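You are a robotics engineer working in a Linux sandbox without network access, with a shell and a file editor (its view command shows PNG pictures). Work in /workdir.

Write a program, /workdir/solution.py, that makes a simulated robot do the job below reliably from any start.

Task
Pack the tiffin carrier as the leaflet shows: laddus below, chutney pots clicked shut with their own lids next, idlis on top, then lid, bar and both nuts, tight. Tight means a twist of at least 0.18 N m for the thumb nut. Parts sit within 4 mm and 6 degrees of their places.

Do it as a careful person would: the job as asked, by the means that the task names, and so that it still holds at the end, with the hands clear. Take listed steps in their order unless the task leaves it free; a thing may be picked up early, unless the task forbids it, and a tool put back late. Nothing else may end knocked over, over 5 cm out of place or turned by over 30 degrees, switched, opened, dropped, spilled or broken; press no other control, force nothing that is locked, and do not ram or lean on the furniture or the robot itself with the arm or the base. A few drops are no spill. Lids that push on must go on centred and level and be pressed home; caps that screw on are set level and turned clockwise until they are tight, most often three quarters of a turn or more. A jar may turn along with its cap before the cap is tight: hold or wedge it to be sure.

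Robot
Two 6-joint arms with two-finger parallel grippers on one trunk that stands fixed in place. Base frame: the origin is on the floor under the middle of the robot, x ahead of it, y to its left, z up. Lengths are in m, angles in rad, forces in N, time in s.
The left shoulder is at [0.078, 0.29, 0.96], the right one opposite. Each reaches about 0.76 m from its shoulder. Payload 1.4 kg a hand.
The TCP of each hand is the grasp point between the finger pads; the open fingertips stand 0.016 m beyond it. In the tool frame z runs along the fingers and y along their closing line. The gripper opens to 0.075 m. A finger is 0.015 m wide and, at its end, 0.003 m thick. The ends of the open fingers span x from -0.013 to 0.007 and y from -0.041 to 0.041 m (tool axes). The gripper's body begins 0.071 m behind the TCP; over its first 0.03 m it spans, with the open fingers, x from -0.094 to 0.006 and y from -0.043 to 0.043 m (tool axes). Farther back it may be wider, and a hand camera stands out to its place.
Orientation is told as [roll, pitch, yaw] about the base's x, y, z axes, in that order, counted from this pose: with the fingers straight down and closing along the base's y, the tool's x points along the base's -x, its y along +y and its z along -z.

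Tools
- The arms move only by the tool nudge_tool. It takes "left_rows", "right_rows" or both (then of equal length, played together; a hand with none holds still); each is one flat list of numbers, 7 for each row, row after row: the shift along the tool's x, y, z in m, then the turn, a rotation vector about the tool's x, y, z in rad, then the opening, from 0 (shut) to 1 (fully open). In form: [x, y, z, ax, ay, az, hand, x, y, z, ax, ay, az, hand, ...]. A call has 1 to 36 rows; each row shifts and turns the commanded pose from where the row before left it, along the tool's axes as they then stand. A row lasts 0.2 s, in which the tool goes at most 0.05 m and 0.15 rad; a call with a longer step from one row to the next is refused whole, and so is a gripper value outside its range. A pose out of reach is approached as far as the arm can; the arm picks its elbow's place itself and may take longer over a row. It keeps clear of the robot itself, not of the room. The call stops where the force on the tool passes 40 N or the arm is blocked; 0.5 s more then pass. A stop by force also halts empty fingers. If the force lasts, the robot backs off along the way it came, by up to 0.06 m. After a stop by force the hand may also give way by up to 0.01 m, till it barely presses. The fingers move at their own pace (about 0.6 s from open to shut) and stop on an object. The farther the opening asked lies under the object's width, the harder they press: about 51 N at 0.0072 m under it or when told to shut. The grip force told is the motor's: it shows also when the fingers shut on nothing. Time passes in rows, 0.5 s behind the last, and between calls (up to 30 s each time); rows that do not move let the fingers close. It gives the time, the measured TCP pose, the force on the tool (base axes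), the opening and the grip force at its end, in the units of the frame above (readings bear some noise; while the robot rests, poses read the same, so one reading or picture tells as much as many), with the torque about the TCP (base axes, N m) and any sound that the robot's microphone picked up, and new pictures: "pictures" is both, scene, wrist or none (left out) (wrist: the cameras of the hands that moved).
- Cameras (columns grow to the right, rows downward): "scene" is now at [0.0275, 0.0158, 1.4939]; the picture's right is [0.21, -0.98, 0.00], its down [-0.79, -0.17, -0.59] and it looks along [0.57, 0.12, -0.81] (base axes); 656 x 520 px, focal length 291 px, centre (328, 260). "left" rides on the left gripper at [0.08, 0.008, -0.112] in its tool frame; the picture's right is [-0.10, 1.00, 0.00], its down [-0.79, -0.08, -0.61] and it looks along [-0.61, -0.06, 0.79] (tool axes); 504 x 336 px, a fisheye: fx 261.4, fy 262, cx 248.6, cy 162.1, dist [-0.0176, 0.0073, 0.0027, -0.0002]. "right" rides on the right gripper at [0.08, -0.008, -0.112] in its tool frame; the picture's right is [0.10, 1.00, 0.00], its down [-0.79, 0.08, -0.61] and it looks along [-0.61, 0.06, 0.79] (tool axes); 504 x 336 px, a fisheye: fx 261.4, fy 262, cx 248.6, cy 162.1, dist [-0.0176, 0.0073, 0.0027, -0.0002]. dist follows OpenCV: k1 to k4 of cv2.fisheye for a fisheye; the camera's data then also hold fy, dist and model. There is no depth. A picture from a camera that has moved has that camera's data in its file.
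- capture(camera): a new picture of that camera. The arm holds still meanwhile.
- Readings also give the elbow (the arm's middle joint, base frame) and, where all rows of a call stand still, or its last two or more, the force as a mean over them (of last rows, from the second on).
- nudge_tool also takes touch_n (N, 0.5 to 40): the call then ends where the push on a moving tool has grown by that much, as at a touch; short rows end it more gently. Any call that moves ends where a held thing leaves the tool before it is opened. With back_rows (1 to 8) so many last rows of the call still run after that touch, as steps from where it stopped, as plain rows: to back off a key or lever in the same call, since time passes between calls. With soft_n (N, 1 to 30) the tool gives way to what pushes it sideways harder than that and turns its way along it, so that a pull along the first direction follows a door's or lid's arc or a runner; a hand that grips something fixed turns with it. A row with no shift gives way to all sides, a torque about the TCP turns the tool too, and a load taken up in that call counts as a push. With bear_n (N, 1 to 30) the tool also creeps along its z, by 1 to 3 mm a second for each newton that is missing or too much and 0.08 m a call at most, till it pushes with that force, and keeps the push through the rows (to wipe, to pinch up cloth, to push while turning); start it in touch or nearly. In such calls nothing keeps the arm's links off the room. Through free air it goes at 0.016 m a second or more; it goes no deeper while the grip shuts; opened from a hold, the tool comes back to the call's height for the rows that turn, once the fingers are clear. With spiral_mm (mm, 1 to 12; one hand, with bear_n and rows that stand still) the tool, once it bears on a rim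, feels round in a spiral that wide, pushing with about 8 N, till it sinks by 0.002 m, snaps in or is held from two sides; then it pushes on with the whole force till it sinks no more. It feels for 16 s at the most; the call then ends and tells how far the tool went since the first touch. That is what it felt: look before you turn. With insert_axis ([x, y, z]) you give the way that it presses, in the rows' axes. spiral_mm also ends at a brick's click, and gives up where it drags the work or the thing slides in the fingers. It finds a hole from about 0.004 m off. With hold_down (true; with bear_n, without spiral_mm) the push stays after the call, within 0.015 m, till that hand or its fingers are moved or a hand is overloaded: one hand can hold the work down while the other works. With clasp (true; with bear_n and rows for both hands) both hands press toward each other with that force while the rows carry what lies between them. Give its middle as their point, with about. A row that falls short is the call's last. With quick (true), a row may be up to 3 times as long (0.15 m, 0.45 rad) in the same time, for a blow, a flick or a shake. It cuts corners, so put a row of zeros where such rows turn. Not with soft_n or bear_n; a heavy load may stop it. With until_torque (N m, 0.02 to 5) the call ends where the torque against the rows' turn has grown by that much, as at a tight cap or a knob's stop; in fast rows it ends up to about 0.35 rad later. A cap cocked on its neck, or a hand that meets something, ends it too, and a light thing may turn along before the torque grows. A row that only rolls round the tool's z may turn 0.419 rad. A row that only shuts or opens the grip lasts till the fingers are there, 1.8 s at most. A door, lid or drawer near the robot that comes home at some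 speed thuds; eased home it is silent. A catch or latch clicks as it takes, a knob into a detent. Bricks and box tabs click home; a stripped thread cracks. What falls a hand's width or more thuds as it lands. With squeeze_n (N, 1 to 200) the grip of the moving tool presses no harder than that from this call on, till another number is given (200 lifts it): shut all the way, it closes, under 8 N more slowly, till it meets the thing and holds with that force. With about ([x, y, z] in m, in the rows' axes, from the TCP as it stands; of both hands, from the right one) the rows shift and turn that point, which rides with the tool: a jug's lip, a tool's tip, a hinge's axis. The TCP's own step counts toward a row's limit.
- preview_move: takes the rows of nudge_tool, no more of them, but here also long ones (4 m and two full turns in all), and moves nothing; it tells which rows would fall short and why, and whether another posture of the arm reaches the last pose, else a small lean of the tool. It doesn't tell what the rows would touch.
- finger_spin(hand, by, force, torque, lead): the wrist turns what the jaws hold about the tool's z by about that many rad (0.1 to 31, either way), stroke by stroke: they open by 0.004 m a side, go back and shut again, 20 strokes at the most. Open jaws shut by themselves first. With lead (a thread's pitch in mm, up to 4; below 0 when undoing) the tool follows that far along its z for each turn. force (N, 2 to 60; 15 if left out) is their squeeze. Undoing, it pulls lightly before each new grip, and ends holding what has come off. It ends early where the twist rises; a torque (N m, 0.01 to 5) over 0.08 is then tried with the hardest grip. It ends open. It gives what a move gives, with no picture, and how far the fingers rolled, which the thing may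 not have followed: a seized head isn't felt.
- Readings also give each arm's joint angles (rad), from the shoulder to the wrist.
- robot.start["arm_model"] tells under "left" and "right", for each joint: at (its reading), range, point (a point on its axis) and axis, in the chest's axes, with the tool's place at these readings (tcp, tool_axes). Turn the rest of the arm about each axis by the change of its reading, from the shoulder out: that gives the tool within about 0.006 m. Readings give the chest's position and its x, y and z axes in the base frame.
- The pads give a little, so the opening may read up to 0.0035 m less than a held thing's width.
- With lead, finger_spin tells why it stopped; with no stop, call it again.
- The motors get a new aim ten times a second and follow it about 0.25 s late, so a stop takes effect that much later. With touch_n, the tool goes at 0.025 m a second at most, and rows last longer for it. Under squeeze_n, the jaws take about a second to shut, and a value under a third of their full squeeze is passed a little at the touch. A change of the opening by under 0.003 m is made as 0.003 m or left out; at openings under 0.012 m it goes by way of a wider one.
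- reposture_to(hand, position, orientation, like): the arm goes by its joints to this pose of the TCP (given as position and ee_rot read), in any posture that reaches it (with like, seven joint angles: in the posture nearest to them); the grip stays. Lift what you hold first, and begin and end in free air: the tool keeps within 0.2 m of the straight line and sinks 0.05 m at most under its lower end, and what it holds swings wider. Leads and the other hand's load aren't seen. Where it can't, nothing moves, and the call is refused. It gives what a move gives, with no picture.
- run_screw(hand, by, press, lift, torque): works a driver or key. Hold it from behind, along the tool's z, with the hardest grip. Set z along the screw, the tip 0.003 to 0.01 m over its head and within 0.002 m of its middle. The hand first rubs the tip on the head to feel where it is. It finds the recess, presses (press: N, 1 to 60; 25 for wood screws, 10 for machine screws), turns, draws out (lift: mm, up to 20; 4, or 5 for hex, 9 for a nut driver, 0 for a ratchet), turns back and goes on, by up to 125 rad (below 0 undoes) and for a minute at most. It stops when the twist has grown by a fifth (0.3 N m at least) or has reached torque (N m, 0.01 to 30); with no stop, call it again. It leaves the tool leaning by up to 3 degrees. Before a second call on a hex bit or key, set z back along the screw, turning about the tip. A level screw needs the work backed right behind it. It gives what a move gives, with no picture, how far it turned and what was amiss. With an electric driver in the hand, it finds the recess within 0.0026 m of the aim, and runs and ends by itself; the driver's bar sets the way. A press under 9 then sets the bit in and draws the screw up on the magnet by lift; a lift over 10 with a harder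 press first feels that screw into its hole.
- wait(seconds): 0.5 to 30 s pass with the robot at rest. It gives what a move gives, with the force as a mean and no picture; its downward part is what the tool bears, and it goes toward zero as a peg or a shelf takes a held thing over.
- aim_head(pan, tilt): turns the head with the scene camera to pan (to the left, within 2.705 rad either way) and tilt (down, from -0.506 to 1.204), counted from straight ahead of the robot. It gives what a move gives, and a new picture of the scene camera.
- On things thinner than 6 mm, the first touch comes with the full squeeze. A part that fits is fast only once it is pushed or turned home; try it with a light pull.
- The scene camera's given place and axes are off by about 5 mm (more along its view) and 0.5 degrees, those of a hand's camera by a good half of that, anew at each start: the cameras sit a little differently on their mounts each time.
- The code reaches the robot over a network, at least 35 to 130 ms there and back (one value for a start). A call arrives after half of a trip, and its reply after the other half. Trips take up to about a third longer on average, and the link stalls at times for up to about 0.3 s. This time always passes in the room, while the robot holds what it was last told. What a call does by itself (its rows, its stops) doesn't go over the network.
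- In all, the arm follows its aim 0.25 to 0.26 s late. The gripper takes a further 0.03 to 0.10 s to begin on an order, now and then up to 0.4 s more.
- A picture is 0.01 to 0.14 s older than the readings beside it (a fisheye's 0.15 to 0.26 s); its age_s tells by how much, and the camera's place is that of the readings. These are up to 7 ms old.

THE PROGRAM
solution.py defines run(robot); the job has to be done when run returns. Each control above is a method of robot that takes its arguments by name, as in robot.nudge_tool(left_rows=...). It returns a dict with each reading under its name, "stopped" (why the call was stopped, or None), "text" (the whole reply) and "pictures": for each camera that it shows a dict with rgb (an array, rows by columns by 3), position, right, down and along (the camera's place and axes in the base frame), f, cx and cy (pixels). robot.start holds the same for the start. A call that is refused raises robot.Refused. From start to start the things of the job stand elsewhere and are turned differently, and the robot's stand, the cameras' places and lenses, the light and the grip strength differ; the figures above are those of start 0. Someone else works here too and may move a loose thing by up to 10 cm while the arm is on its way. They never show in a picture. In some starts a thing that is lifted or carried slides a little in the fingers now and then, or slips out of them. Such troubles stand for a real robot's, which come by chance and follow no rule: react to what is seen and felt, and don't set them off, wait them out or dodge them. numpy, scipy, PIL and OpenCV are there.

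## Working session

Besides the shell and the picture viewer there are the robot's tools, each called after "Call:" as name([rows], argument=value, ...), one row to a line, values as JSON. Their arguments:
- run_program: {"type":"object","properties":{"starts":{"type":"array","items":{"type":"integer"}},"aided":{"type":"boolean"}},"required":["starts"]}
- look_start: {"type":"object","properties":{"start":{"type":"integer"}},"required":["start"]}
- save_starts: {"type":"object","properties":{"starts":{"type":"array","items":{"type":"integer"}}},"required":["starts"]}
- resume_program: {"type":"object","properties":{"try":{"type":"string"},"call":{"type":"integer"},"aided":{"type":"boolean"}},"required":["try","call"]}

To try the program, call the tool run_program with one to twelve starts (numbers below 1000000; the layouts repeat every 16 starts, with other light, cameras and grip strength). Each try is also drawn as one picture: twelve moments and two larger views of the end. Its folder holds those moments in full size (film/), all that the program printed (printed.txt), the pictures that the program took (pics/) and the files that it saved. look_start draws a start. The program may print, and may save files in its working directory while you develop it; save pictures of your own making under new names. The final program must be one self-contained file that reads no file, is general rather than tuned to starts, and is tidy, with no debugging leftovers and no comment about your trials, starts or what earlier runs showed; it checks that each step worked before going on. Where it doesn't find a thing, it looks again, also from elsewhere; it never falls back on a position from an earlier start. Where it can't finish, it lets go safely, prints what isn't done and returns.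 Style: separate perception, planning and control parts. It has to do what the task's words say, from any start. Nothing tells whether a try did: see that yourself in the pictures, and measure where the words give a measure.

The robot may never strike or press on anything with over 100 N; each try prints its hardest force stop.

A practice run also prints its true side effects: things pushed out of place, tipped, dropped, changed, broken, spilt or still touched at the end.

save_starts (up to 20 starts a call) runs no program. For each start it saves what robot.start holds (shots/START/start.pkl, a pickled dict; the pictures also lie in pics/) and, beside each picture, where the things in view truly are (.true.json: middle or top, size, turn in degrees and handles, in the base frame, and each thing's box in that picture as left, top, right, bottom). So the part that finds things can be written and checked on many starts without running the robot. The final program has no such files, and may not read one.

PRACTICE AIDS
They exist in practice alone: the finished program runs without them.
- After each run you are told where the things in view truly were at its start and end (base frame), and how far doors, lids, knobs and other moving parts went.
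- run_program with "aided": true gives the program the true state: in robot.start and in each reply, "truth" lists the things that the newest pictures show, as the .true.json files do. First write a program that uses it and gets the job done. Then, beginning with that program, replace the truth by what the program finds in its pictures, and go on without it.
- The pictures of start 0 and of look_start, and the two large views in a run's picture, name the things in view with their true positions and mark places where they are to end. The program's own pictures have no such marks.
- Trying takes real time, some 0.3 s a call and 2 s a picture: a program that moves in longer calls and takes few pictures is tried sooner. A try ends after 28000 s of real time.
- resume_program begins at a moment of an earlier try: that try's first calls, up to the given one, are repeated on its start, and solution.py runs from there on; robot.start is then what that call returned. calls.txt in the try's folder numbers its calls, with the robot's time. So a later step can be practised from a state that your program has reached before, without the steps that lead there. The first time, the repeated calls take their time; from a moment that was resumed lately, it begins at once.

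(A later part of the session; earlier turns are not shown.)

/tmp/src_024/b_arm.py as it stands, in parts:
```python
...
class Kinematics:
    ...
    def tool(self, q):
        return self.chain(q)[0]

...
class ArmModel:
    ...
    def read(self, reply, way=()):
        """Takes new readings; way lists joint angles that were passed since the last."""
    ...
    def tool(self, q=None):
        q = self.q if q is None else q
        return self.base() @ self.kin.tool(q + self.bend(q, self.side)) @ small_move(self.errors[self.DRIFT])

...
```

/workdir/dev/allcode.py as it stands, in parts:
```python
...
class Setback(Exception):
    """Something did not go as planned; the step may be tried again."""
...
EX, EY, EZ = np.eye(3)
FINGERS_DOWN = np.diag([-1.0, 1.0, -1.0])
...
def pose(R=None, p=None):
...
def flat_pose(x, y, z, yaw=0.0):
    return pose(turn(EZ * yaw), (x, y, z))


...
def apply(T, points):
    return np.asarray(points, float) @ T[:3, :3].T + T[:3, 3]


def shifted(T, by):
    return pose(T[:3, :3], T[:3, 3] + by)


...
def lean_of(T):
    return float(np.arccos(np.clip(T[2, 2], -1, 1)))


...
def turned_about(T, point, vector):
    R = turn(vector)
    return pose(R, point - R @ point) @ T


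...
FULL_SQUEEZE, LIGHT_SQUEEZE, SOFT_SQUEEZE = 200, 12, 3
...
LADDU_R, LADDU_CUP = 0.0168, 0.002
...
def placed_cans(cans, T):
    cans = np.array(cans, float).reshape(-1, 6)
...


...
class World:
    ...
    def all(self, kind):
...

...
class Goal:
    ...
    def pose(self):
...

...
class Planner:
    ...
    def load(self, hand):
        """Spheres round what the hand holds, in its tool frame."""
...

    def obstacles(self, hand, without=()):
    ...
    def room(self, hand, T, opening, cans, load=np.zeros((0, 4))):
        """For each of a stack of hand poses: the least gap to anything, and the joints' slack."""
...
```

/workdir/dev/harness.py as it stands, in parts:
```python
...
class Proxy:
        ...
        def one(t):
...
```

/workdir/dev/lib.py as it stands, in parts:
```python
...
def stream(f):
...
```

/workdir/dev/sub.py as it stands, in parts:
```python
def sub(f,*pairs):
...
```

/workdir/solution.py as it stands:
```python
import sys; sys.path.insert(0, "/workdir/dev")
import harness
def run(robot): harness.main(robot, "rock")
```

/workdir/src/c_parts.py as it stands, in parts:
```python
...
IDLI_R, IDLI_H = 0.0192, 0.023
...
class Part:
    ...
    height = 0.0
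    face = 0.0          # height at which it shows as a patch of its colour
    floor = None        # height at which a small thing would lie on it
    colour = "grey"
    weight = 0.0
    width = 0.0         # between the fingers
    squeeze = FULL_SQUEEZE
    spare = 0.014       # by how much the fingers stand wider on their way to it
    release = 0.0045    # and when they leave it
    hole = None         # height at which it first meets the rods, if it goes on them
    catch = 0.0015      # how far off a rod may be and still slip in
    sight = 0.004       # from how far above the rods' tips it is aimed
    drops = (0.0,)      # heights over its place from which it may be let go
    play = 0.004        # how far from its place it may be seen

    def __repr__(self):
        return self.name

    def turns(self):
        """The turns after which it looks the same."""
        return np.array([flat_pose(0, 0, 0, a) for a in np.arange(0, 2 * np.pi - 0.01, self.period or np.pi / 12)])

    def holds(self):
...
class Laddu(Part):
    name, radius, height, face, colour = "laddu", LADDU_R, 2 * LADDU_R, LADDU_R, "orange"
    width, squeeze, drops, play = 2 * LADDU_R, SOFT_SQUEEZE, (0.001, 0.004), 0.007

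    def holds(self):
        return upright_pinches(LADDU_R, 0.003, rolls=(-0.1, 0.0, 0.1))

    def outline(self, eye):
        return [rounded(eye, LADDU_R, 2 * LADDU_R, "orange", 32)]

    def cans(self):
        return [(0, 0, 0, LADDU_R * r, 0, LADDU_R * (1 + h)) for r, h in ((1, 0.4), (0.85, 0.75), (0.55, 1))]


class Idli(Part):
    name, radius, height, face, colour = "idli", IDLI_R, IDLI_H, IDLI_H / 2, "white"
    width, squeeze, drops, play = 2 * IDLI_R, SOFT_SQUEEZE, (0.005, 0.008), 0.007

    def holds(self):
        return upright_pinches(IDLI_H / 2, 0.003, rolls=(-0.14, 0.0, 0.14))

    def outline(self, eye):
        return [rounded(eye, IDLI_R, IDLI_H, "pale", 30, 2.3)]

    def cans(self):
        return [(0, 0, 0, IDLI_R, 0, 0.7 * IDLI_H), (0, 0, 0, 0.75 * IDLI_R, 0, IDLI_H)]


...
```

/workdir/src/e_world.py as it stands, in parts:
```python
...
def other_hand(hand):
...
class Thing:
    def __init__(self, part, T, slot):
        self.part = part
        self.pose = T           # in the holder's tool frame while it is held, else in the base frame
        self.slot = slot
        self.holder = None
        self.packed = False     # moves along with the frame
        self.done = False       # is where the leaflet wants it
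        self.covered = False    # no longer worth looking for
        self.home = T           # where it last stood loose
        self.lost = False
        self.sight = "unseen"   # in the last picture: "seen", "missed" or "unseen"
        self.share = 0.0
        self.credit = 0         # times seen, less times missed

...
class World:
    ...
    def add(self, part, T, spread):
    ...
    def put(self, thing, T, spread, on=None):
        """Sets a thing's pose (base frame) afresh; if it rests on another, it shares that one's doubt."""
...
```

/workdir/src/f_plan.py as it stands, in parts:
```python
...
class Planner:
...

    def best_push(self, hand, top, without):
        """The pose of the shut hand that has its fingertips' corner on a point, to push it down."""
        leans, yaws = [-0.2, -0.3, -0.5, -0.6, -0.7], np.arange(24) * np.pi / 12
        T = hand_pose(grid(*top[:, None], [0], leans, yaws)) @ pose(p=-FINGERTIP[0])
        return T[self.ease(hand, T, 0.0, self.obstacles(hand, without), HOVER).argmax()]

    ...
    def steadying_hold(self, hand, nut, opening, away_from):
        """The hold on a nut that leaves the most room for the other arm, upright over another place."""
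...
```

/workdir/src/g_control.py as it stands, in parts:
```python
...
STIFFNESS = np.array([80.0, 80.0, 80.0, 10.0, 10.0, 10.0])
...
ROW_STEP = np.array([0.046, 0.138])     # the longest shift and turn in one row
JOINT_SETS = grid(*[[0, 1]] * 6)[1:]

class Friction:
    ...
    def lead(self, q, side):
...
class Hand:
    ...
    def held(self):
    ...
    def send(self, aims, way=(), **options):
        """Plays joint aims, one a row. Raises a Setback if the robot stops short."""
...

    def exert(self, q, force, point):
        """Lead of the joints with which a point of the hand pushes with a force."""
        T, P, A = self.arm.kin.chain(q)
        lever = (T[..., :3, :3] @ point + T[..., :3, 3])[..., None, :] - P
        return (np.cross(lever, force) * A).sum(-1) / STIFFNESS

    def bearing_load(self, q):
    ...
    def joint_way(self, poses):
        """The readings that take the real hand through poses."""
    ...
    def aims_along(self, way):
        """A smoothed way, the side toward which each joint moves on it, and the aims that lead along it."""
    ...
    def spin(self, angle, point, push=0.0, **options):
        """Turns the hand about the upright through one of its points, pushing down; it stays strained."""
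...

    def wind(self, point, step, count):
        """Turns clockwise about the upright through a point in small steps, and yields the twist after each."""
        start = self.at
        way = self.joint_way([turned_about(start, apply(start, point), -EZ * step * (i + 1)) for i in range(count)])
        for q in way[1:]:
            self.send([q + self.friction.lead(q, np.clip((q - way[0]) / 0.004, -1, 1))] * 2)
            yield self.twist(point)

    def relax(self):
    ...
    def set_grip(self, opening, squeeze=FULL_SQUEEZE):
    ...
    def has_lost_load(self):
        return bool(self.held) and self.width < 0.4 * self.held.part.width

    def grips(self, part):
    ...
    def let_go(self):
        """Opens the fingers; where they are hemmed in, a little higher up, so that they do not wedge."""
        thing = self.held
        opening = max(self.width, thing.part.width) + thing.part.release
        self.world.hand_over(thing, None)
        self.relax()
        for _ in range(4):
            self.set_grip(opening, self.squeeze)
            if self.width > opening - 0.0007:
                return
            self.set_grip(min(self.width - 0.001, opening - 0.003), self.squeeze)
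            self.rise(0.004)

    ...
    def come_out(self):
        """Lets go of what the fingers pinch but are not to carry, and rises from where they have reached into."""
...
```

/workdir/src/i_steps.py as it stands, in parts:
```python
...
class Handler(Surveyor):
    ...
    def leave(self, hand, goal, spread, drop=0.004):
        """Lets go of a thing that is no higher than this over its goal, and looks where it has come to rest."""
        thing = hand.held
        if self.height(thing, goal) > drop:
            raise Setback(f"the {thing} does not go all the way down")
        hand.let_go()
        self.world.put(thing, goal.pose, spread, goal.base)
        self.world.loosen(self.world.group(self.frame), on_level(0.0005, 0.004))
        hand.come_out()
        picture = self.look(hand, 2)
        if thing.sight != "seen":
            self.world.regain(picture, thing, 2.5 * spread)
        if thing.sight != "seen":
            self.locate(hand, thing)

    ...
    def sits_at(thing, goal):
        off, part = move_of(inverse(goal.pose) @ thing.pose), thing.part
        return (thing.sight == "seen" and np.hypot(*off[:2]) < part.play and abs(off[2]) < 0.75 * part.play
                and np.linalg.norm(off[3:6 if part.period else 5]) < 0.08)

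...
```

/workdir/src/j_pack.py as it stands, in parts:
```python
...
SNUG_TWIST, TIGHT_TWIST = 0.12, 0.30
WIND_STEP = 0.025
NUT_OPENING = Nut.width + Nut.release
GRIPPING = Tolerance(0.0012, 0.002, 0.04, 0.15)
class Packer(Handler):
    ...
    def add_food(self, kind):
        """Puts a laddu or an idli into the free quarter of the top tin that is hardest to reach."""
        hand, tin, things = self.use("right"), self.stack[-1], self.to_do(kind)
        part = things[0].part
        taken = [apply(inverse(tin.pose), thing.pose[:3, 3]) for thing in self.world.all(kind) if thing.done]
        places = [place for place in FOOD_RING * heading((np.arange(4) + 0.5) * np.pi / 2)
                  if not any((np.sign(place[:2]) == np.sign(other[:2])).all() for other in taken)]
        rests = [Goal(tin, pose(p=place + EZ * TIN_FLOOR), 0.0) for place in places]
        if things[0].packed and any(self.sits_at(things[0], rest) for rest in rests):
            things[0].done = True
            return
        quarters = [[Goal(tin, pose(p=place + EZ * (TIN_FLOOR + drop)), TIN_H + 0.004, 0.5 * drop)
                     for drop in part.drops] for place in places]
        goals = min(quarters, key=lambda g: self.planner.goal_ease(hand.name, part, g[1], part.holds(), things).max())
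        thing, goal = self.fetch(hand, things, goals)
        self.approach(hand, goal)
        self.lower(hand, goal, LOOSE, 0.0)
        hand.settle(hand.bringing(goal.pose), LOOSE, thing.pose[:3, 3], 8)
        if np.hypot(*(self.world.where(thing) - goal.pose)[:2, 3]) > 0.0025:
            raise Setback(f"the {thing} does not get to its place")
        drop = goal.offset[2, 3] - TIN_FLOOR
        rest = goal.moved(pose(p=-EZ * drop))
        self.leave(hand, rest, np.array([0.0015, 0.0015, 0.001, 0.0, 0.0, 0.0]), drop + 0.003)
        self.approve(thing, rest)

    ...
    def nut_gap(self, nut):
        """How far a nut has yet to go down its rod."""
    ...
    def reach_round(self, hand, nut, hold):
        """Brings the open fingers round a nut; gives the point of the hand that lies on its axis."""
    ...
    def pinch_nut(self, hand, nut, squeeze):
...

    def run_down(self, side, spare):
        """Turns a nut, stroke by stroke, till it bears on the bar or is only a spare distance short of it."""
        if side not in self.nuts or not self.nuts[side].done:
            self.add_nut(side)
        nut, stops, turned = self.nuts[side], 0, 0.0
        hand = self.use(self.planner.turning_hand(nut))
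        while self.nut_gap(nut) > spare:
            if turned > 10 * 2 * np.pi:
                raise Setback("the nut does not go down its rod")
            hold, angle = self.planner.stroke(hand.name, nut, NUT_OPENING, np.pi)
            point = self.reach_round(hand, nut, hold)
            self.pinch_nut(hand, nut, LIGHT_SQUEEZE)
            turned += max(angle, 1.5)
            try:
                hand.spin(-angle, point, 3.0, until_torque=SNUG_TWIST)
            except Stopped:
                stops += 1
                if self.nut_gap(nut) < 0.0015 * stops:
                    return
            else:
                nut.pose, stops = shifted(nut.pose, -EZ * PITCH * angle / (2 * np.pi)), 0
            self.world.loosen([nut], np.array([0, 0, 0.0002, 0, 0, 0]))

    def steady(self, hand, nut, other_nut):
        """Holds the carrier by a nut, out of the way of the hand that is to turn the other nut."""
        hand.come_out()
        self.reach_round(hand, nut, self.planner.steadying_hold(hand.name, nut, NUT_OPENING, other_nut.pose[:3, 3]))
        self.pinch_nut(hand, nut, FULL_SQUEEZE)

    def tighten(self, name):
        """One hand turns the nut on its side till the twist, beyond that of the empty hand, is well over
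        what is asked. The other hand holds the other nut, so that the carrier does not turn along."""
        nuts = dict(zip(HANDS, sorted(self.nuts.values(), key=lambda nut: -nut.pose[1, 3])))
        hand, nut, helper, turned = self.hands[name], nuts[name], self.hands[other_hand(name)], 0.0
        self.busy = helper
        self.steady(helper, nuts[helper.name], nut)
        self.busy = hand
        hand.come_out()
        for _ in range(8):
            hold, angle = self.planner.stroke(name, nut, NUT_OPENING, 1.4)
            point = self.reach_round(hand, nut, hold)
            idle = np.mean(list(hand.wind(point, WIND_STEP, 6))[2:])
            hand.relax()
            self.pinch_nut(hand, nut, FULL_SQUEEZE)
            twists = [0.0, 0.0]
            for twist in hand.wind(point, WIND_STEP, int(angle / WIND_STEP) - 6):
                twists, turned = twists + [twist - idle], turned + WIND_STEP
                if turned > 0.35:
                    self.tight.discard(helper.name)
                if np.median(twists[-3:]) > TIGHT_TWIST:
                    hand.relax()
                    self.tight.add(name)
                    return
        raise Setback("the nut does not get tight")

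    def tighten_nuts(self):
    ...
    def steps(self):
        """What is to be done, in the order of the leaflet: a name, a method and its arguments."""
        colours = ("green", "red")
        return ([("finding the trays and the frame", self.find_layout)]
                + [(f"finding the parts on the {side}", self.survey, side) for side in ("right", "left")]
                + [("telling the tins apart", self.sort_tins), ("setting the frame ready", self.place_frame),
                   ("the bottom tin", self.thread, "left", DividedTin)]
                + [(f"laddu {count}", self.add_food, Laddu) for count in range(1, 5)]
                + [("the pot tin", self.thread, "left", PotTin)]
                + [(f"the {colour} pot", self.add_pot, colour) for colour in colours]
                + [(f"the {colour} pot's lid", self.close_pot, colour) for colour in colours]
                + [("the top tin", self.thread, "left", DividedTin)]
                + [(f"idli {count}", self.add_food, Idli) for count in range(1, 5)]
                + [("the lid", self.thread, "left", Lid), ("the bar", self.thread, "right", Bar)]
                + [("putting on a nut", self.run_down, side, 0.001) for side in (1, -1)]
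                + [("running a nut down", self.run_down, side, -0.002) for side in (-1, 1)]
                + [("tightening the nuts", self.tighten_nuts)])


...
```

```bash
cd /workdir && cat > /tmp/gaps.py <<'E'
exec(open('/workdir/dev/lib.py').read())
rows=pickle.load(open('/tmp/rel.pkl','rb')); by={}
for d,c in rows: by.setdefault(d,[]).append(c)
for d,cs in list(by.items())[::3]:
    snaps=[s for s in stream('/workdir/runs/'+d+'/snaps.pkl') if any(c['n']-6<=s[0]<=c['n'] for c in cs)]
    calls={n:r for n,name,kw,r in stream('/workdir/runs/'+d+'/calls.pkl') if any(n==c['n'] for c in cs)}
    for c in cs:
        ss=[s for s in snaps if c['n']-12<=s[0]<=c['n']]
        if not ss: continue
        w=ss[-1][3]; w.arms['right'].read(calls[c['n']],()); P=Planner(w); T=w.arms['right'].tool()[None]
        cans=P.obstacles('right'); lad=np.vstack([np.zeros((0,6))]+[placed_cans(t.part.cans(),t.pose) for t in w.all(Laddu) if t.done])
        f=lambda cans,T=T:' '.join('%4.1f'%(P.room('right',T,2*LADDU_R+x,cans)[0][0]*1e3) for x in (.0045,.007,.0095,.012)) if len(cans) else ''
        print(d,c['st'],'lean%.1f'%lean_of(T[0]@pose(FINGERS_DOWN)),'all',f(cans),'| up6',f(cans,shifted(T[0],EZ*.006)[None]),'| laddus',f(lad))
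E
python3 /tmp/gaps.py; sed -n 1,60p src/b_arm.py
```

```text
031_start19 6 lean0.1 all -155.3 -155.4 -155.5 -155.6 | up6 -149.3 -149.4 -149.5 -149.6 | laddus 
031_start19 7 lean0.1 all -155.2 -155.3 -155.4 -155.5 | up6 -149.2 -149.3 -149.4 -149.5 | laddus -155.2 -155.3 -155.4 -155.5
031_start19 8 lean0.2 all -155.1 -155.2 -155.3 -155.5 | up6 -149.1 -149.2 -149.3 -149.5 | laddus -155.1 -155.2 -155.3 -155.5
031_start19 9 lean0.2 all -155.6 -155.7 -155.8 -156.0 | up6 -149.6 -149.7 -149.8 -150.0 | laddus -155.6 -155.7 -155.8 -156.0
031_start34 6 lean0.1 all -155.2 -155.3 -155.4 -155.6 | up6 -149.2 -149.3 -149.4 -149.6 | laddus 
031_start34 7 lean0.5 all -155.7 -155.8 -155.9 -156.0 | up6 -149.7 -149.8 -149.9 -150.0 | laddus -155.7 -155.8 -155.9 -156.0
031_start34 8 lean0.1 all -150.9 -151.0 -151.1 -151.3 | up6 -144.9 -145.0 -145.1 -145.3 | laddus -150.9 -151.0 -151.1 -151.3
031_start34 9 lean0.2 all -155.0 -155.2 -155.3 -155.4 | up6 -149.0 -149.2 -149.3 -149.4 | laddus -155.0 -155.2 -155.3 -155.4
031_start40 6 lean0.5 all -155.6 -155.7 -155.8 -155.9 | up6 -149.6 -149.7 -149.8 -149.9 | laddus 
031_start40 7 lean0.1 all -151.9 -151.9 -151.9 -151.9 | up6 -145.9 -145.9 -145.9 -145.9 | laddus -151.9 -151.9 -151.9 -151.9
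031_start40 8 lean0.2 all -154.3 -154.5 -154.6 -154.7 | up6 -148.3 -148.5 -148.6 -148.7 | laddus -154.3 -154.5 -154.6 -154.7
031_start40 9 lean0.1 all -154.2 -154.3 -154.4 -154.5 | up6 -148.2 -148.3 -148.4 -148.5 | laddus -154.2 -154.3 -154.4 -154.5
031_start48 8 lean0.2 all -155.9 -156.0 -156.2 -156.3 | up6 -149.9 -150.0 -150.2 -150.3 | laddus -155.9 -156.0 -156.2 -156.3
032_start10 7 lean0.5 all -155.9 -156.0 -156.1 -156.2 | up6 -149.9 -150.0 -150.1 -150.2 | laddus -155.9 -156.0 -156.1 -156.2
032_start10 8 lean0.1 all -153.5 -153.6 -153.8 -153.9 | up6 -147.5 -147.6 -147.8 -147.9 | laddus -153.5 -153.6 -153.8 -153.9
032_start10 9 lean0.1 all -152.8 -153.0 -153.1 -153.2 | up6 -146.8 -147.0 -147.1 -147.2 | laddus -152.8 -153.0 -153.1 -153.2
032_start15 6 lean0.2 all -155.1 -155.2 -155.3 -155.4 | up6 -149.1 -149.2 -149.3 -149.4 | laddus 
032_start15 7 lean0.5 all -157.4 -157.5 -157.6 -157.7 | up6 -151.4 -151.5 -151.6 -151.7 | laddus -157.4 -157.5 -157.6 -157.7
032_start15 8 lean0.2 all -156.4 -156.6 -156.7 -156.8 | up6 -150.4 -150.6 -150.7 -150.8 | laddus -156.4 -156.6 -156.7 -156.8
032_start15 9 lean0.2 all -154.9 -155.0 -155.2 -155.3 | up6 -148.9 -149.0 -149.2 -149.3 | laddus -154.9 -155.0 -155.2 -155.3
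032_start32 6 lean0.5 all -158.3 -158.4 -158.5 -158.6 | up6 -152.3 -152.4 -152.5 -152.6 | laddus 
032_start32 7 lean0.6 all -154.4 -154.5 -154.6 -154.7 | up6 -148.4 -148.5 -148.6 -148.7 | laddus -154.4 -154.5 -154.6 -154.7
032_start32 8 lean0.2 all -155.9 -156.0 -156.2 -156.3 | up6 -149.9 -150.0 -150.2 -150.3 | laddus -155.9 -156.0 -156.2 -156.3
032_start44 6 lean0.2 all -155.8 -156.0 -156.1 -156.2 | up6 -149.8 -150.0 -150.1 -150.2 | laddus 
032_start44 7 lean0.5 all -154.9 -155.0 -155.1 -155.2 | up6 -148.9 -149.0 -149.1 -149.2 | laddus -154.9 -155.0 -155.1 -155.2
032_start44 8 lean0.1 all -151.3 -151.4 -151.5 -151.7 | up6 -145.3 -145.4 -145.5 -145.7 | laddus -151.3 -151.4 -151.5 -151.7
032_start44 9 lean0.1 all -153.6 -153.8 -153.9 -154.0 | up6 -147.6 -147.8 -147.9 -148.0 | laddus -153.6 -153.8 -153.9 -154.0
# =====================================================================================
# Arm model: ideal kinematics, and the errors that lie between readings and real hand.
# =====================================================================================

JOINT_SLOTS = [0, 1, 3, 4, 5, 6]
MAX_OPENING = 0.075
LEAST_SLACK = 0.035     # nearer to its end, a joint does not follow its aim
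FULL_SQUEEZE, LIGHT_SQUEEZE, SOFT_SQUEEZE = 200, 12, 3
FINGERTIP = np.array([[0.007, 0.0, 0.016], [-0.008, 0.0, 0.016]])


def read_pose(reply, hand):
    return hand_pose([*reply[hand + "_position"], *reply[hand + "_ee_rot"]])


def camera_pose(shot):
    axes = np.array([shot["right"], shot["down"], shot["along"]], float).T
    return pose(orthonormal(axes), shot["position"])


def finger_spheres():
    """Spheres (x, y, z, radius) that fill the finger on the tool's +y side when it is shut."""
    spheres = []
    for z in (14.5, 11, 7, 3, -2, -7, -12, -18, -25, -33, -42, -54):
        r = np.interp(z, (-65, -50, -12, 16), (11, 10.5, 3, 1.5))
        back = np.interp(z, (-45, -32, 16), (-88, -55, -8)) + 1.2 * r
        count = int((7.5 - r - back) / max(5, 1.3 * r)) + 2
        spheres += [(x, r, z, r) for x in np.linspace(back, 7.5 - r, count)]
    spheres += [(x, 17, -60, 5) for x in np.linspace(-84, 4, 12)]
    return np.array(spheres) / 1000


FINGER = finger_spheres()
PALM = np.vstack([grid(np.linspace(-78, -10, 5), np.linspace(-29, 29, 4), [-82], [17]),
                  grid(np.linspace(-88, 0, 12), [-39, 39], [-72, -94], [6]),
                  grid([-88, 0], np.linspace(-32, 32, 9), [-72, -94], [6]),
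                  grid([-44], [0], [-110, -130, -150], [31])]) / 1000
CAMERA_BOOM = np.vstack([grid(np.linspace(-10, 65, 7), [0], [-126], [10]), [[85, 0, -122, 23]]]) / 1000


def hand_spheres(opening):
    """The gripper and its camera, in the tool frame."""
    finger = FINGER + [0, opening / 2, 0, 0]
    return np.vstack([finger, finger * [1, -1, 1, 1], PALM, CAMERA_BOOM])


def carried(T, spheres):
    """Spheres after a move by a pose, or by each of a stack of poses."""
    centres = spheres[:, :3] @ np.swapaxes(T[..., :3, :3], -1, -2) + T[..., None, :3, 3]
    return np.concatenate([centres, np.broadcast_to(spheres[:, 3:], centres.shape[:-1] + (1,))], -1)


class Kinematics:
    """Closed-form kinematics of a yaw-pitch-pitch-pitch-yaw-roll arm; works on stacks."""

    def __init__(self, start, hand):
        model = start["arm_model"][hand]
        chest = np.array(start["chest position"], float)
        points = np.array(model["point"])[JOINT_SLOTS] + chest
        axes = unit(np.array(model["axis"])[JOINT_SLOTS])
```

```bash
cd /workdir && sed -i 's/P=Planner(w);/P=Planner(w); P.unknown_top=TABLE_Z;/' /tmp/gaps.py && python3 /tmp/gaps.py
```

```text
031_start19 6 lean0.1 all  1.6  1.1  0.7  0.3 | up6  2.5  2.5  1.8  0.9 | laddus 
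031_start19 7 lean0.1 all  1.8  1.2  0.6  0.2 | up6  2.9  2.5  1.6  0.7 | laddus  8.8  9.2  9.6 10.1
031_start19 8 lean0.2 all  2.6  2.3  2.1  1.5 | up6  4.7  4.3  3.6  2.8 | laddus  6.7  6.7  6.8  7.0
031_start19 9 lean0.2 all  1.5  0.7 -0.1 -0.8 | up6  2.5  1.8  0.9 -0.0 | laddus  4.1  2.9  1.6  0.4
031_start34 6 lean0.1 all  1.5  0.9  0.5  0.2 | up6  2.8  2.5  1.6  0.7 | laddus 
031_start34 7 lean0.5 all  3.0  2.4  1.8  1.1 | up6  3.9  3.9  3.7  3.1 | laddus  5.4  5.0  4.6  4.3
031_start34 8 lean0.1 all  5.1  5.0  4.9  4.6 | up6  5.1  5.1  5.1  4.6 | laddus  6.4  6.3  6.2  6.2
031_start34 9 lean0.2 all  2.3  1.2  0.2 -0.8 | up6  4.3  3.7  2.7  1.7 | laddus  2.3  1.2  0.2 -0.8
031_start40 6 lean0.5 all  3.0  2.3  1.7  0.7 | up6  3.3  3.3  3.3  3.0 | laddus 
031_start40 7 lean0.1 all  1.4  0.6 -0.2 -1.1 | up6  2.2  1.3  0.4 -0.6 | laddus 15.6 16.1 16.6 17.2
031_start40 8 lean0.2 all  2.1  1.7  1.3  0.7 | up6  3.7  3.7  3.7  3.7 | laddus  6.6  6.4  6.3  6.2
031_start40 9 lean0.1 all  0.1 -0.8 -1.8 -2.7 | up6  0.4 -0.6 -1.5 -2.4 | laddus  4.7  3.5  2.3  1.2
031_start48 8 lean0.2 all  3.0  2.7  2.0  1.3 | up6  4.3  3.8  3.2  2.5 | laddus  5.4  5.2  5.1  5.1
032_start10 7 lean0.5 all  2.8  2.0  1.4  0.6 | up6  4.7  4.7  4.4  3.8 | laddus  3.3  2.9  2.6  2.4
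032_start10 8 lean0.1 all  2.2  2.1  1.9  1.5 | up6  4.3  3.4  2.4  1.5 | laddus  5.4  5.8  6.2  6.7
032_start10 9 lean0.1 all  1.7  0.4 -0.8 -1.8 | up6  3.1  2.0  0.9  0.2 | laddus  1.7  0.4 -0.8 -1.8
032_start15 6 lean0.2 all  1.9  1.2  0.3 -0.6 | up6  2.7  1.8  0.9 -0.0 | laddus 
032_start15 7 lean0.5 all  2.5  1.9  1.5  0.6 | up6  4.4  3.8  3.2  2.6 | laddus  2.8  2.5  2.3  2.0
032_start15 8 lean0.2 all  1.9  1.5  1.1  0.7 | up6  4.5  3.8  3.1  2.5 | laddus  7.0  7.0  7.1  7.2
032_start15 9 lean0.2 all  2.2  1.5  0.6 -0.6 | up6  2.7  1.8  0.9  0.0 | laddus  3.0  1.8  0.7 -0.6
032_start32 6 lean0.5 all -0.4 -1.5 -1.9 -1.3 | up6  3.7  3.5  3.4  3.3 | laddus 
032_start32 7 lean0.6 all  2.5  2.5  2.5  1.6 | up6  2.5  2.5  2.5  1.6 | laddus  5.6  5.1  4.7  4.3
032_start32 8 lean0.2 all  1.5  0.9  0.2 -0.4 | up6  2.6  2.0  1.5  0.7 | laddus  8.6  8.6  8.6  8.6
032_start44 6 lean0.2 all  1.2  0.3 -0.5 -0.7 | up6  1.9  1.9  1.9  1.0 | laddus 
032_start44 7 lean0.5 all  3.1  2.8  2.1  1.1 | up6  5.2  4.8  4.1  3.4 | laddus  3.1  2.9  2.7  2.5
032_start44 8 lean0.1 all  4.4  4.3  4.1  4.0 | up6  4.4  4.4  4.4  4.4 | laddus  5.9  6.0  6.0  6.0
032_start44 9 lean0.1 all  2.2  1.0 -0.2 -1.5 | up6  3.3  2.1  0.9 -0.2 | laddus  2.2  1.0 -0.2 -1.5
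```

```bash
cd /workdir && cat dev/sub.py && cp -r src dev/src_before_food && python3 - <<'E'
import sys; sys.path.insert(0,'/workdir/dev')
from sub import *
sub('c_parts.py',
'''    release = 0.0045    # and when they leave it
''','''    release = 0.0045    # and when they leave it
    leeway = 0.0        # and so much more then, where they have room
''',
'''    play = 0.004        # how far from its place it may be seen
''','''    plays = (0.004,)    # how far from its place it may be seen, the first and each further time it is put there
''',
'''    width, squeeze, drops, play = 2 * LADDU_R, SOFT_SQUEEZE, (0.001, 0.004), 0.007
''','''    width, squeeze, leeway, drops = 2 * LADDU_R, SOFT_SQUEEZE, 0.006, (0.001, 0.004)
    plays = (0.0022, 0.0028, 0.004, 0.007)
''',
'''    width, squeeze, drops, play = 2 * IDLI_R, SOFT_SQUEEZE, (0.005, 0.008), 0.007
''','''    width, squeeze, drops, plays = 2 * IDLI_R, SOFT_SQUEEZE, (0.005, 0.008), (0.004, 0.005, 0.007)
''')
sub('e_world.py',
'''        self.home = T           # where it last stood loose
''','''        self.home = T           # where it last stood loose
        self.placings = 0       # how often it has been put into the carrier
''')
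sub('f_plan.py',
'''    def best_push(self''','''    def leeway(self, hand, part):
        """How much farther than usual the fingers have room to open, where they are about to leave a part."""
        T, cans = self.world.arms[hand].tool()[None], self.obstacles(hand)
        return max((more for more in np.arange(part.leeway, 0.0, -0.001)
                    if self.room(hand, T, part.width + part.release + more, cans)[0][0] > 0.001), default=0.0)

    def best_push(self''')
sub('g_control.py',
'''JOINT_SETS = grid''','''WIND_STEP = 0.025
JOINT_SETS = grid''',
'''    def exert(self, q, force, point):
        """Lead of the joints with which a point of the hand pushes with a force."""
''','''    def exert(self, q, force, point, torque=np.zeros(3)):
        """Lead of the joints with which a point of the hand pushes with a force, and turns with a torque."""
''',
'''        return (np.cross(lever, force) * A).sum(-1) / STIFFNESS
''','''        return ((np.cross(lever, force) + torque) * A).sum(-1) / STIFFNESS
''',
'''    def wind(self, point, step, count):
        """Turns clockwise about the upright through a point in small steps, and yields the twist after each."""
        start = self.at
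        way = self.joint_way([turned_about(start, apply(start, point), -EZ * step * (i + 1)) for i in range(count)])
        for q in way[1:]:
            self.send([q + self.friction.lead(q, np.clip((q - way[0]) / 0.004, -1, 1))] * 2)
            yield self.twist(point)
''','''    def wind(self, point, angle, idle=0.0, anchor=None):
        """Turns clockwise about the upright through a point in small steps; after each it yields the angle and the
        twist beyond the idle one. It pushes sideways so that what it turns does not swing round an anchor."""
        start, axis, angles = self.at, apply(self.at, point), np.arange(WIND_STEP, angle, WIND_STEP)
        way, sides, _ = self.aims_along(self.joint_way([turned_about(start, axis, -EZ * a) for a in angles]))
        bracing = np.zeros_like(way)
        if anchor is not None:
            lever = (axis - anchor) * [1, 1, 0]
            bracing[:, :5] = self.exert(way, np.cross(EZ, lever) / (lever @ lever), point, -EZ)[:, :5]
        i, twist = 0, 0.0
        while i < len(angles):
            self.send([way[i] + self.friction.lead(way[i], sides[i]) + bracing[i] * np.clip(twist, 0.0, 0.3)] * 2)
            twist = self.twist(point) - idle
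            yield angles[i], twist
            i += 2 if i > 4 and twist < 0.27 else 1
''',
'''        return bool(self.held) and self.width < 0.4 * self.held.part.width
''','''        gone = "left the tool" in str(self.reply.get("stopped"))
        return bool(self.held) and (gone or self.width < 0.4 * self.held.part.width)
''',
'''        opening = max(self.width, thing.part.width) + thing.part.release
''','''        opening = max(self.width, thing.part.width) + thing.part.release + self.planner.leeway(self.name, thing.part)
''')
sub('i_steps.py',
'''        self.world.put(thing, goal.pose, spread, goal.base)
''','''        thing.placings += 1
        self.world.put(thing, goal.pose, spread, goal.base)
''',
'''        return (thing.sight == "seen" and np.hypot(*off[:2]) < part.play and abs(off[2]) < 0.75 * part.play
''','''        play = part.plays[np.clip(thing.placings, 1, len(part.plays)) - 1]
        return (thing.sight == "seen" and np.hypot(*off[:2]) < play and abs(off[2]) < 0.75 * part.plays[-1]
''')
sub('j_pack.py',
'''WIND_STEP = 0.025
''','''IDLE_TURN, BACK_TURN = 0.16, 2.0
''',
'''np.array([0.0015, 0.0015, 0.001, 0.0, 0.0, 0.0]), drop''','''np.array([0.002, 0.002, 0.001, 0.0, 0.0, 0.0]), drop''',
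'''    def run_down(self, side, spare):
        """Turns a nut, stroke by stroke, till it bears on the bar or is only a spare distance short of it."""
''','''    def run_down(self, side, spare, last=False):
        """Turns a nut, stroke by stroke, till it bears on the bar or is only a spare distance short of it."""
''',
'''                if self.nut_gap(nut) < 0.0015 * stops:
                    return
''','''                if self.nut_gap(nut) < 0.0015 * stops:
                    return None if last else self.ease_off(hand, nut)
''',
'''    def steady(self, hand, nut, other_nut):
        """Holds the carrier by a nut, out of the way of the hand that is to turn the other nut."""
        hand.come_out()
        self.reach_round(hand, nut, self.planner.steadying_hold(hand.name, nut, NUT_OPENING, other_nut.pose[:3, 3]))
        self.pinch_nut(hand, nut, FULL_SQUEEZE)

''','''    def ease_off(self, hand, nut):
        """Turns a nut back a little: while it alone bears on the bar, the stack leans and the laddus roll."""
        hold, angle = self.planner.stroke(hand.name, nut, NUT_OPENING, BACK_TURN)
        point = self.reach_round(hand, nut, flat_pose(0, 0, 0, -angle) @ hold)
        self.pinch_nut(hand, nut, LIGHT_SQUEEZE)
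        hand.spin(angle, point, 3.0)

    def stand_by(self, hand, nut, other_nut):
        """Gets a hand ready to hold the carrier by a nut, out of the way of the hand that is to turn the other."""
        self.busy = hand
        hand.come_out()
        self.reach_round(hand, nut, self.planner.steadying_hold(hand.name, nut, NUT_OPENING, other_nut.pose[:3, 3]))

''',
'''        hand, nut, helper, turned = self.hands[name], nuts[name], self.hands[other_hand(name)], 0.0
        self.busy = helper
        self.steady(helper, nuts[helper.name], nut)
        self.busy = hand
        hand.come_out()
        for _ in range(8):
            hold, angle = self.planner.stroke(name, nut, NUT_OPENING, 1.4)
            point = self.reach_round(hand, nut, hold)
            idle = np.mean(list(hand.wind(point, WIND_STEP, 6))[2:])
            hand.relax()
            self.pinch_nut(hand, nut, FULL_SQUEEZE)
            twists = [0.0, 0.0]
            for twist in hand.wind(point, WIND_STEP, int(angle / WIND_STEP) - 6):
                twists, turned = twists + [twist - idle], turned + WIND_STEP
                if turned > 0.35:
                    self.tight.discard(helper.name)
                if np.median(twists[-3:]) > TIGHT_TWIST:
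                    hand.relax()
                    self.tight.add(name)
                    return
        raise Setback("the nut does not get tight")
''','''        hand, helper = self.hands[name], self.hands[other_hand(name)]
        nut, anchor = nuts[name], nuts[helper.name]
        self.stand_by(helper, anchor, nut)
        self.busy = hand
        hand.come_out()
        for stroke in range(8):
            hold, angle = self.planner.stroke(name, nut, NUT_OPENING, 1.4)
            point = self.reach_round(hand, nut, hold)
            idle = np.mean([twist for _, twist in hand.wind(point, IDLE_TURN)][2:])
            hand.relax()
            self.pinch_nut(helper, anchor, FULL_SQUEEZE)
            self.pinch_nut(hand, nut, FULL_SQUEEZE)
            twists = [0.0, 0.0]
            for turned, twist in hand.wind(point, angle - IDLE_TURN, idle, anchor.pose[:3, 3]):
                twists.append(twist)
                if stroke or turned > 0.35:
                    self.tight.discard(helper.name)
                if np.median(twists[-3:]) > TIGHT_TWIST:
                    self.tight.add(name)
                    break
            for each in (hand, helper):
                each.relax()
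                each.set_grip(NUT_OPENING)
            if name in self.tight:
                return
        raise Setback("the nut does not get tight")
''',
'''                + [("putting on a nut", self.run_down, side, 0.001) for side in (1, -1)]
                + [("running a nut down", self.run_down, side, -0.002) for side in (-1, 1)]
                + [("tightening the nuts", self.tighten_nuts)])
''','''                + [("the first nut", self.run_down, 1, 0.002), ("the second nut", self.run_down, -1, -0.002)]
                + [("running the first nut down", self.run_down, 1, -0.002, True)]
                + [("tightening the nuts", self.tighten_nuts)])
''')
E
grep -n "\.play\b" src/*.py dev/harness.py dev/trial.py; grep -n "wind(\|steady(" dev/trial.py
```

```text
def sub(f,*pairs):
    s=open('/workdir/src/'+f).read()
    for a,b in zip(pairs[::2],pairs[1::2]):
        assert a in s,(f,a); s=s.replace(a,b)
    open('/workdir/src/'+f,'w').write(s)
def between(f,a,b,new):
    s=open('/workdir/src/'+f).read(); i=s.index(a); k=s.index(b,i+1) if b else len(s)
    open('/workdir/src/'+f,'w').write(s[:i]+new+s[k:])
88:        idle = np.mean(list(hand.wind(point, sense * WIND_STEP, 6))[2:]); hand.relax()
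90:        for twist in hand.wind(point, sense * WIND_STEP, count):
99:        helper = job.hands[other_hand(name)]; job.busy = helper; job.steady(helper, nuts[helper.name], nuts[name]); job.busy = job.hands[name]; job.busy.come_out()
```

```bash
cd /workdir && ls && wc -l src/*.py && cat build.sh && cat src/i_steps.py | head -50
```

```text
build.sh
dev
pics
runs
shots
solution.py
src
start0
   170 src/a_geometry.py
   221 src/b_arm.py
   330 src/c_parts.py
   250 src/d_picture.py
   427 src/e_world.py
   362 src/f_plan.py
   374 src/g_control.py
   110 src/h_job.py
   289 src/i_steps.py
   295 src/j_pack.py
  2828 total
#!/bin/sh
# dev build: ./build.sh dev NAME  (NAME = function in dev/trial.py) ; final: ./build.sh
cd /workdir
cat src/[a-z]_*.py > dev/allcode.py
if [ "$1" = dev ]; then
printf 'import sys; sys.path.insert(0, "/workdir/dev")\nimport harness\ndef run(robot): harness.main(robot, "%s")\n' "$2" > solution.py
else cp dev/allcode.py solution.py; fi
python3 -m pyflakes dev/allcode.py 2>/dev/null || python3 -m py_compile dev/allcode.py


# =====================================================================================
# Handling: picking things up, fitting them, and making good what goes wrong.
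# =====================================================================================

COARSE = Tolerance(0.003, 0.01, 0.05, 0.06)
ROUGH = Tolerance(0.002, 0.005, 0.03, 0.04)
FAIR = Tolerance(0.0009, 0.0012, 0.025, 0.02)
LOOSE = Tolerance(0.001, 0.0012, 0.04, 0.1)
CLOSE = Tolerance(0.0007, 0.0015, 0.025, 0.008)
CENTRED = Tolerance(0.0005, 0.0015, 0.025, 0.1)


class Handler(Surveyor):
    def __init__(self, robot):
        super().__init__(robot)
        self.busy = self.hands["right"]     # the hand that is at work
        self.goal = None                    # of what it carries

    def use(self, name):
        """The hand for the next step; the other one makes way."""
        if self.busy.name != name:
            self.park(self.busy)
            self.world.loosen(self.world.group(self.frame), on_level(0.002, 0.01))
        self.busy = self.hands[name]
        return self.busy

    def both_hands(self):
        return self.busy, self.hands[other_hand(self.busy.name)]

    def park_both(self):
        for hand in self.both_hands():
            self.park(hand)

    # ---- keeping track ----

    def look(self, hand, tries=1):
        """Takes a picture; what is not where it should be is looked for near there."""
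        world, load = self.world, hand.held
        if load and load.part.period:
            world.loosen([load], SLIDE, hand.at)
        picture = hand.look(tries)
        if load and load.share < CLEAR_SHARE and not load.covered:
            world.regain(picture, load, 5 * SLIDE, hand.at, sinking=load.part.hole is None)
        for thing in world.things:
            loose = not (thing.packed or thing.holder or isinstance(thing.part, Tray))
            if loose and thing.sight == "missed" and gap(hand.at, thing.pose)[0] < 0.25:
                world.refind(picture, thing)
        return picture
```

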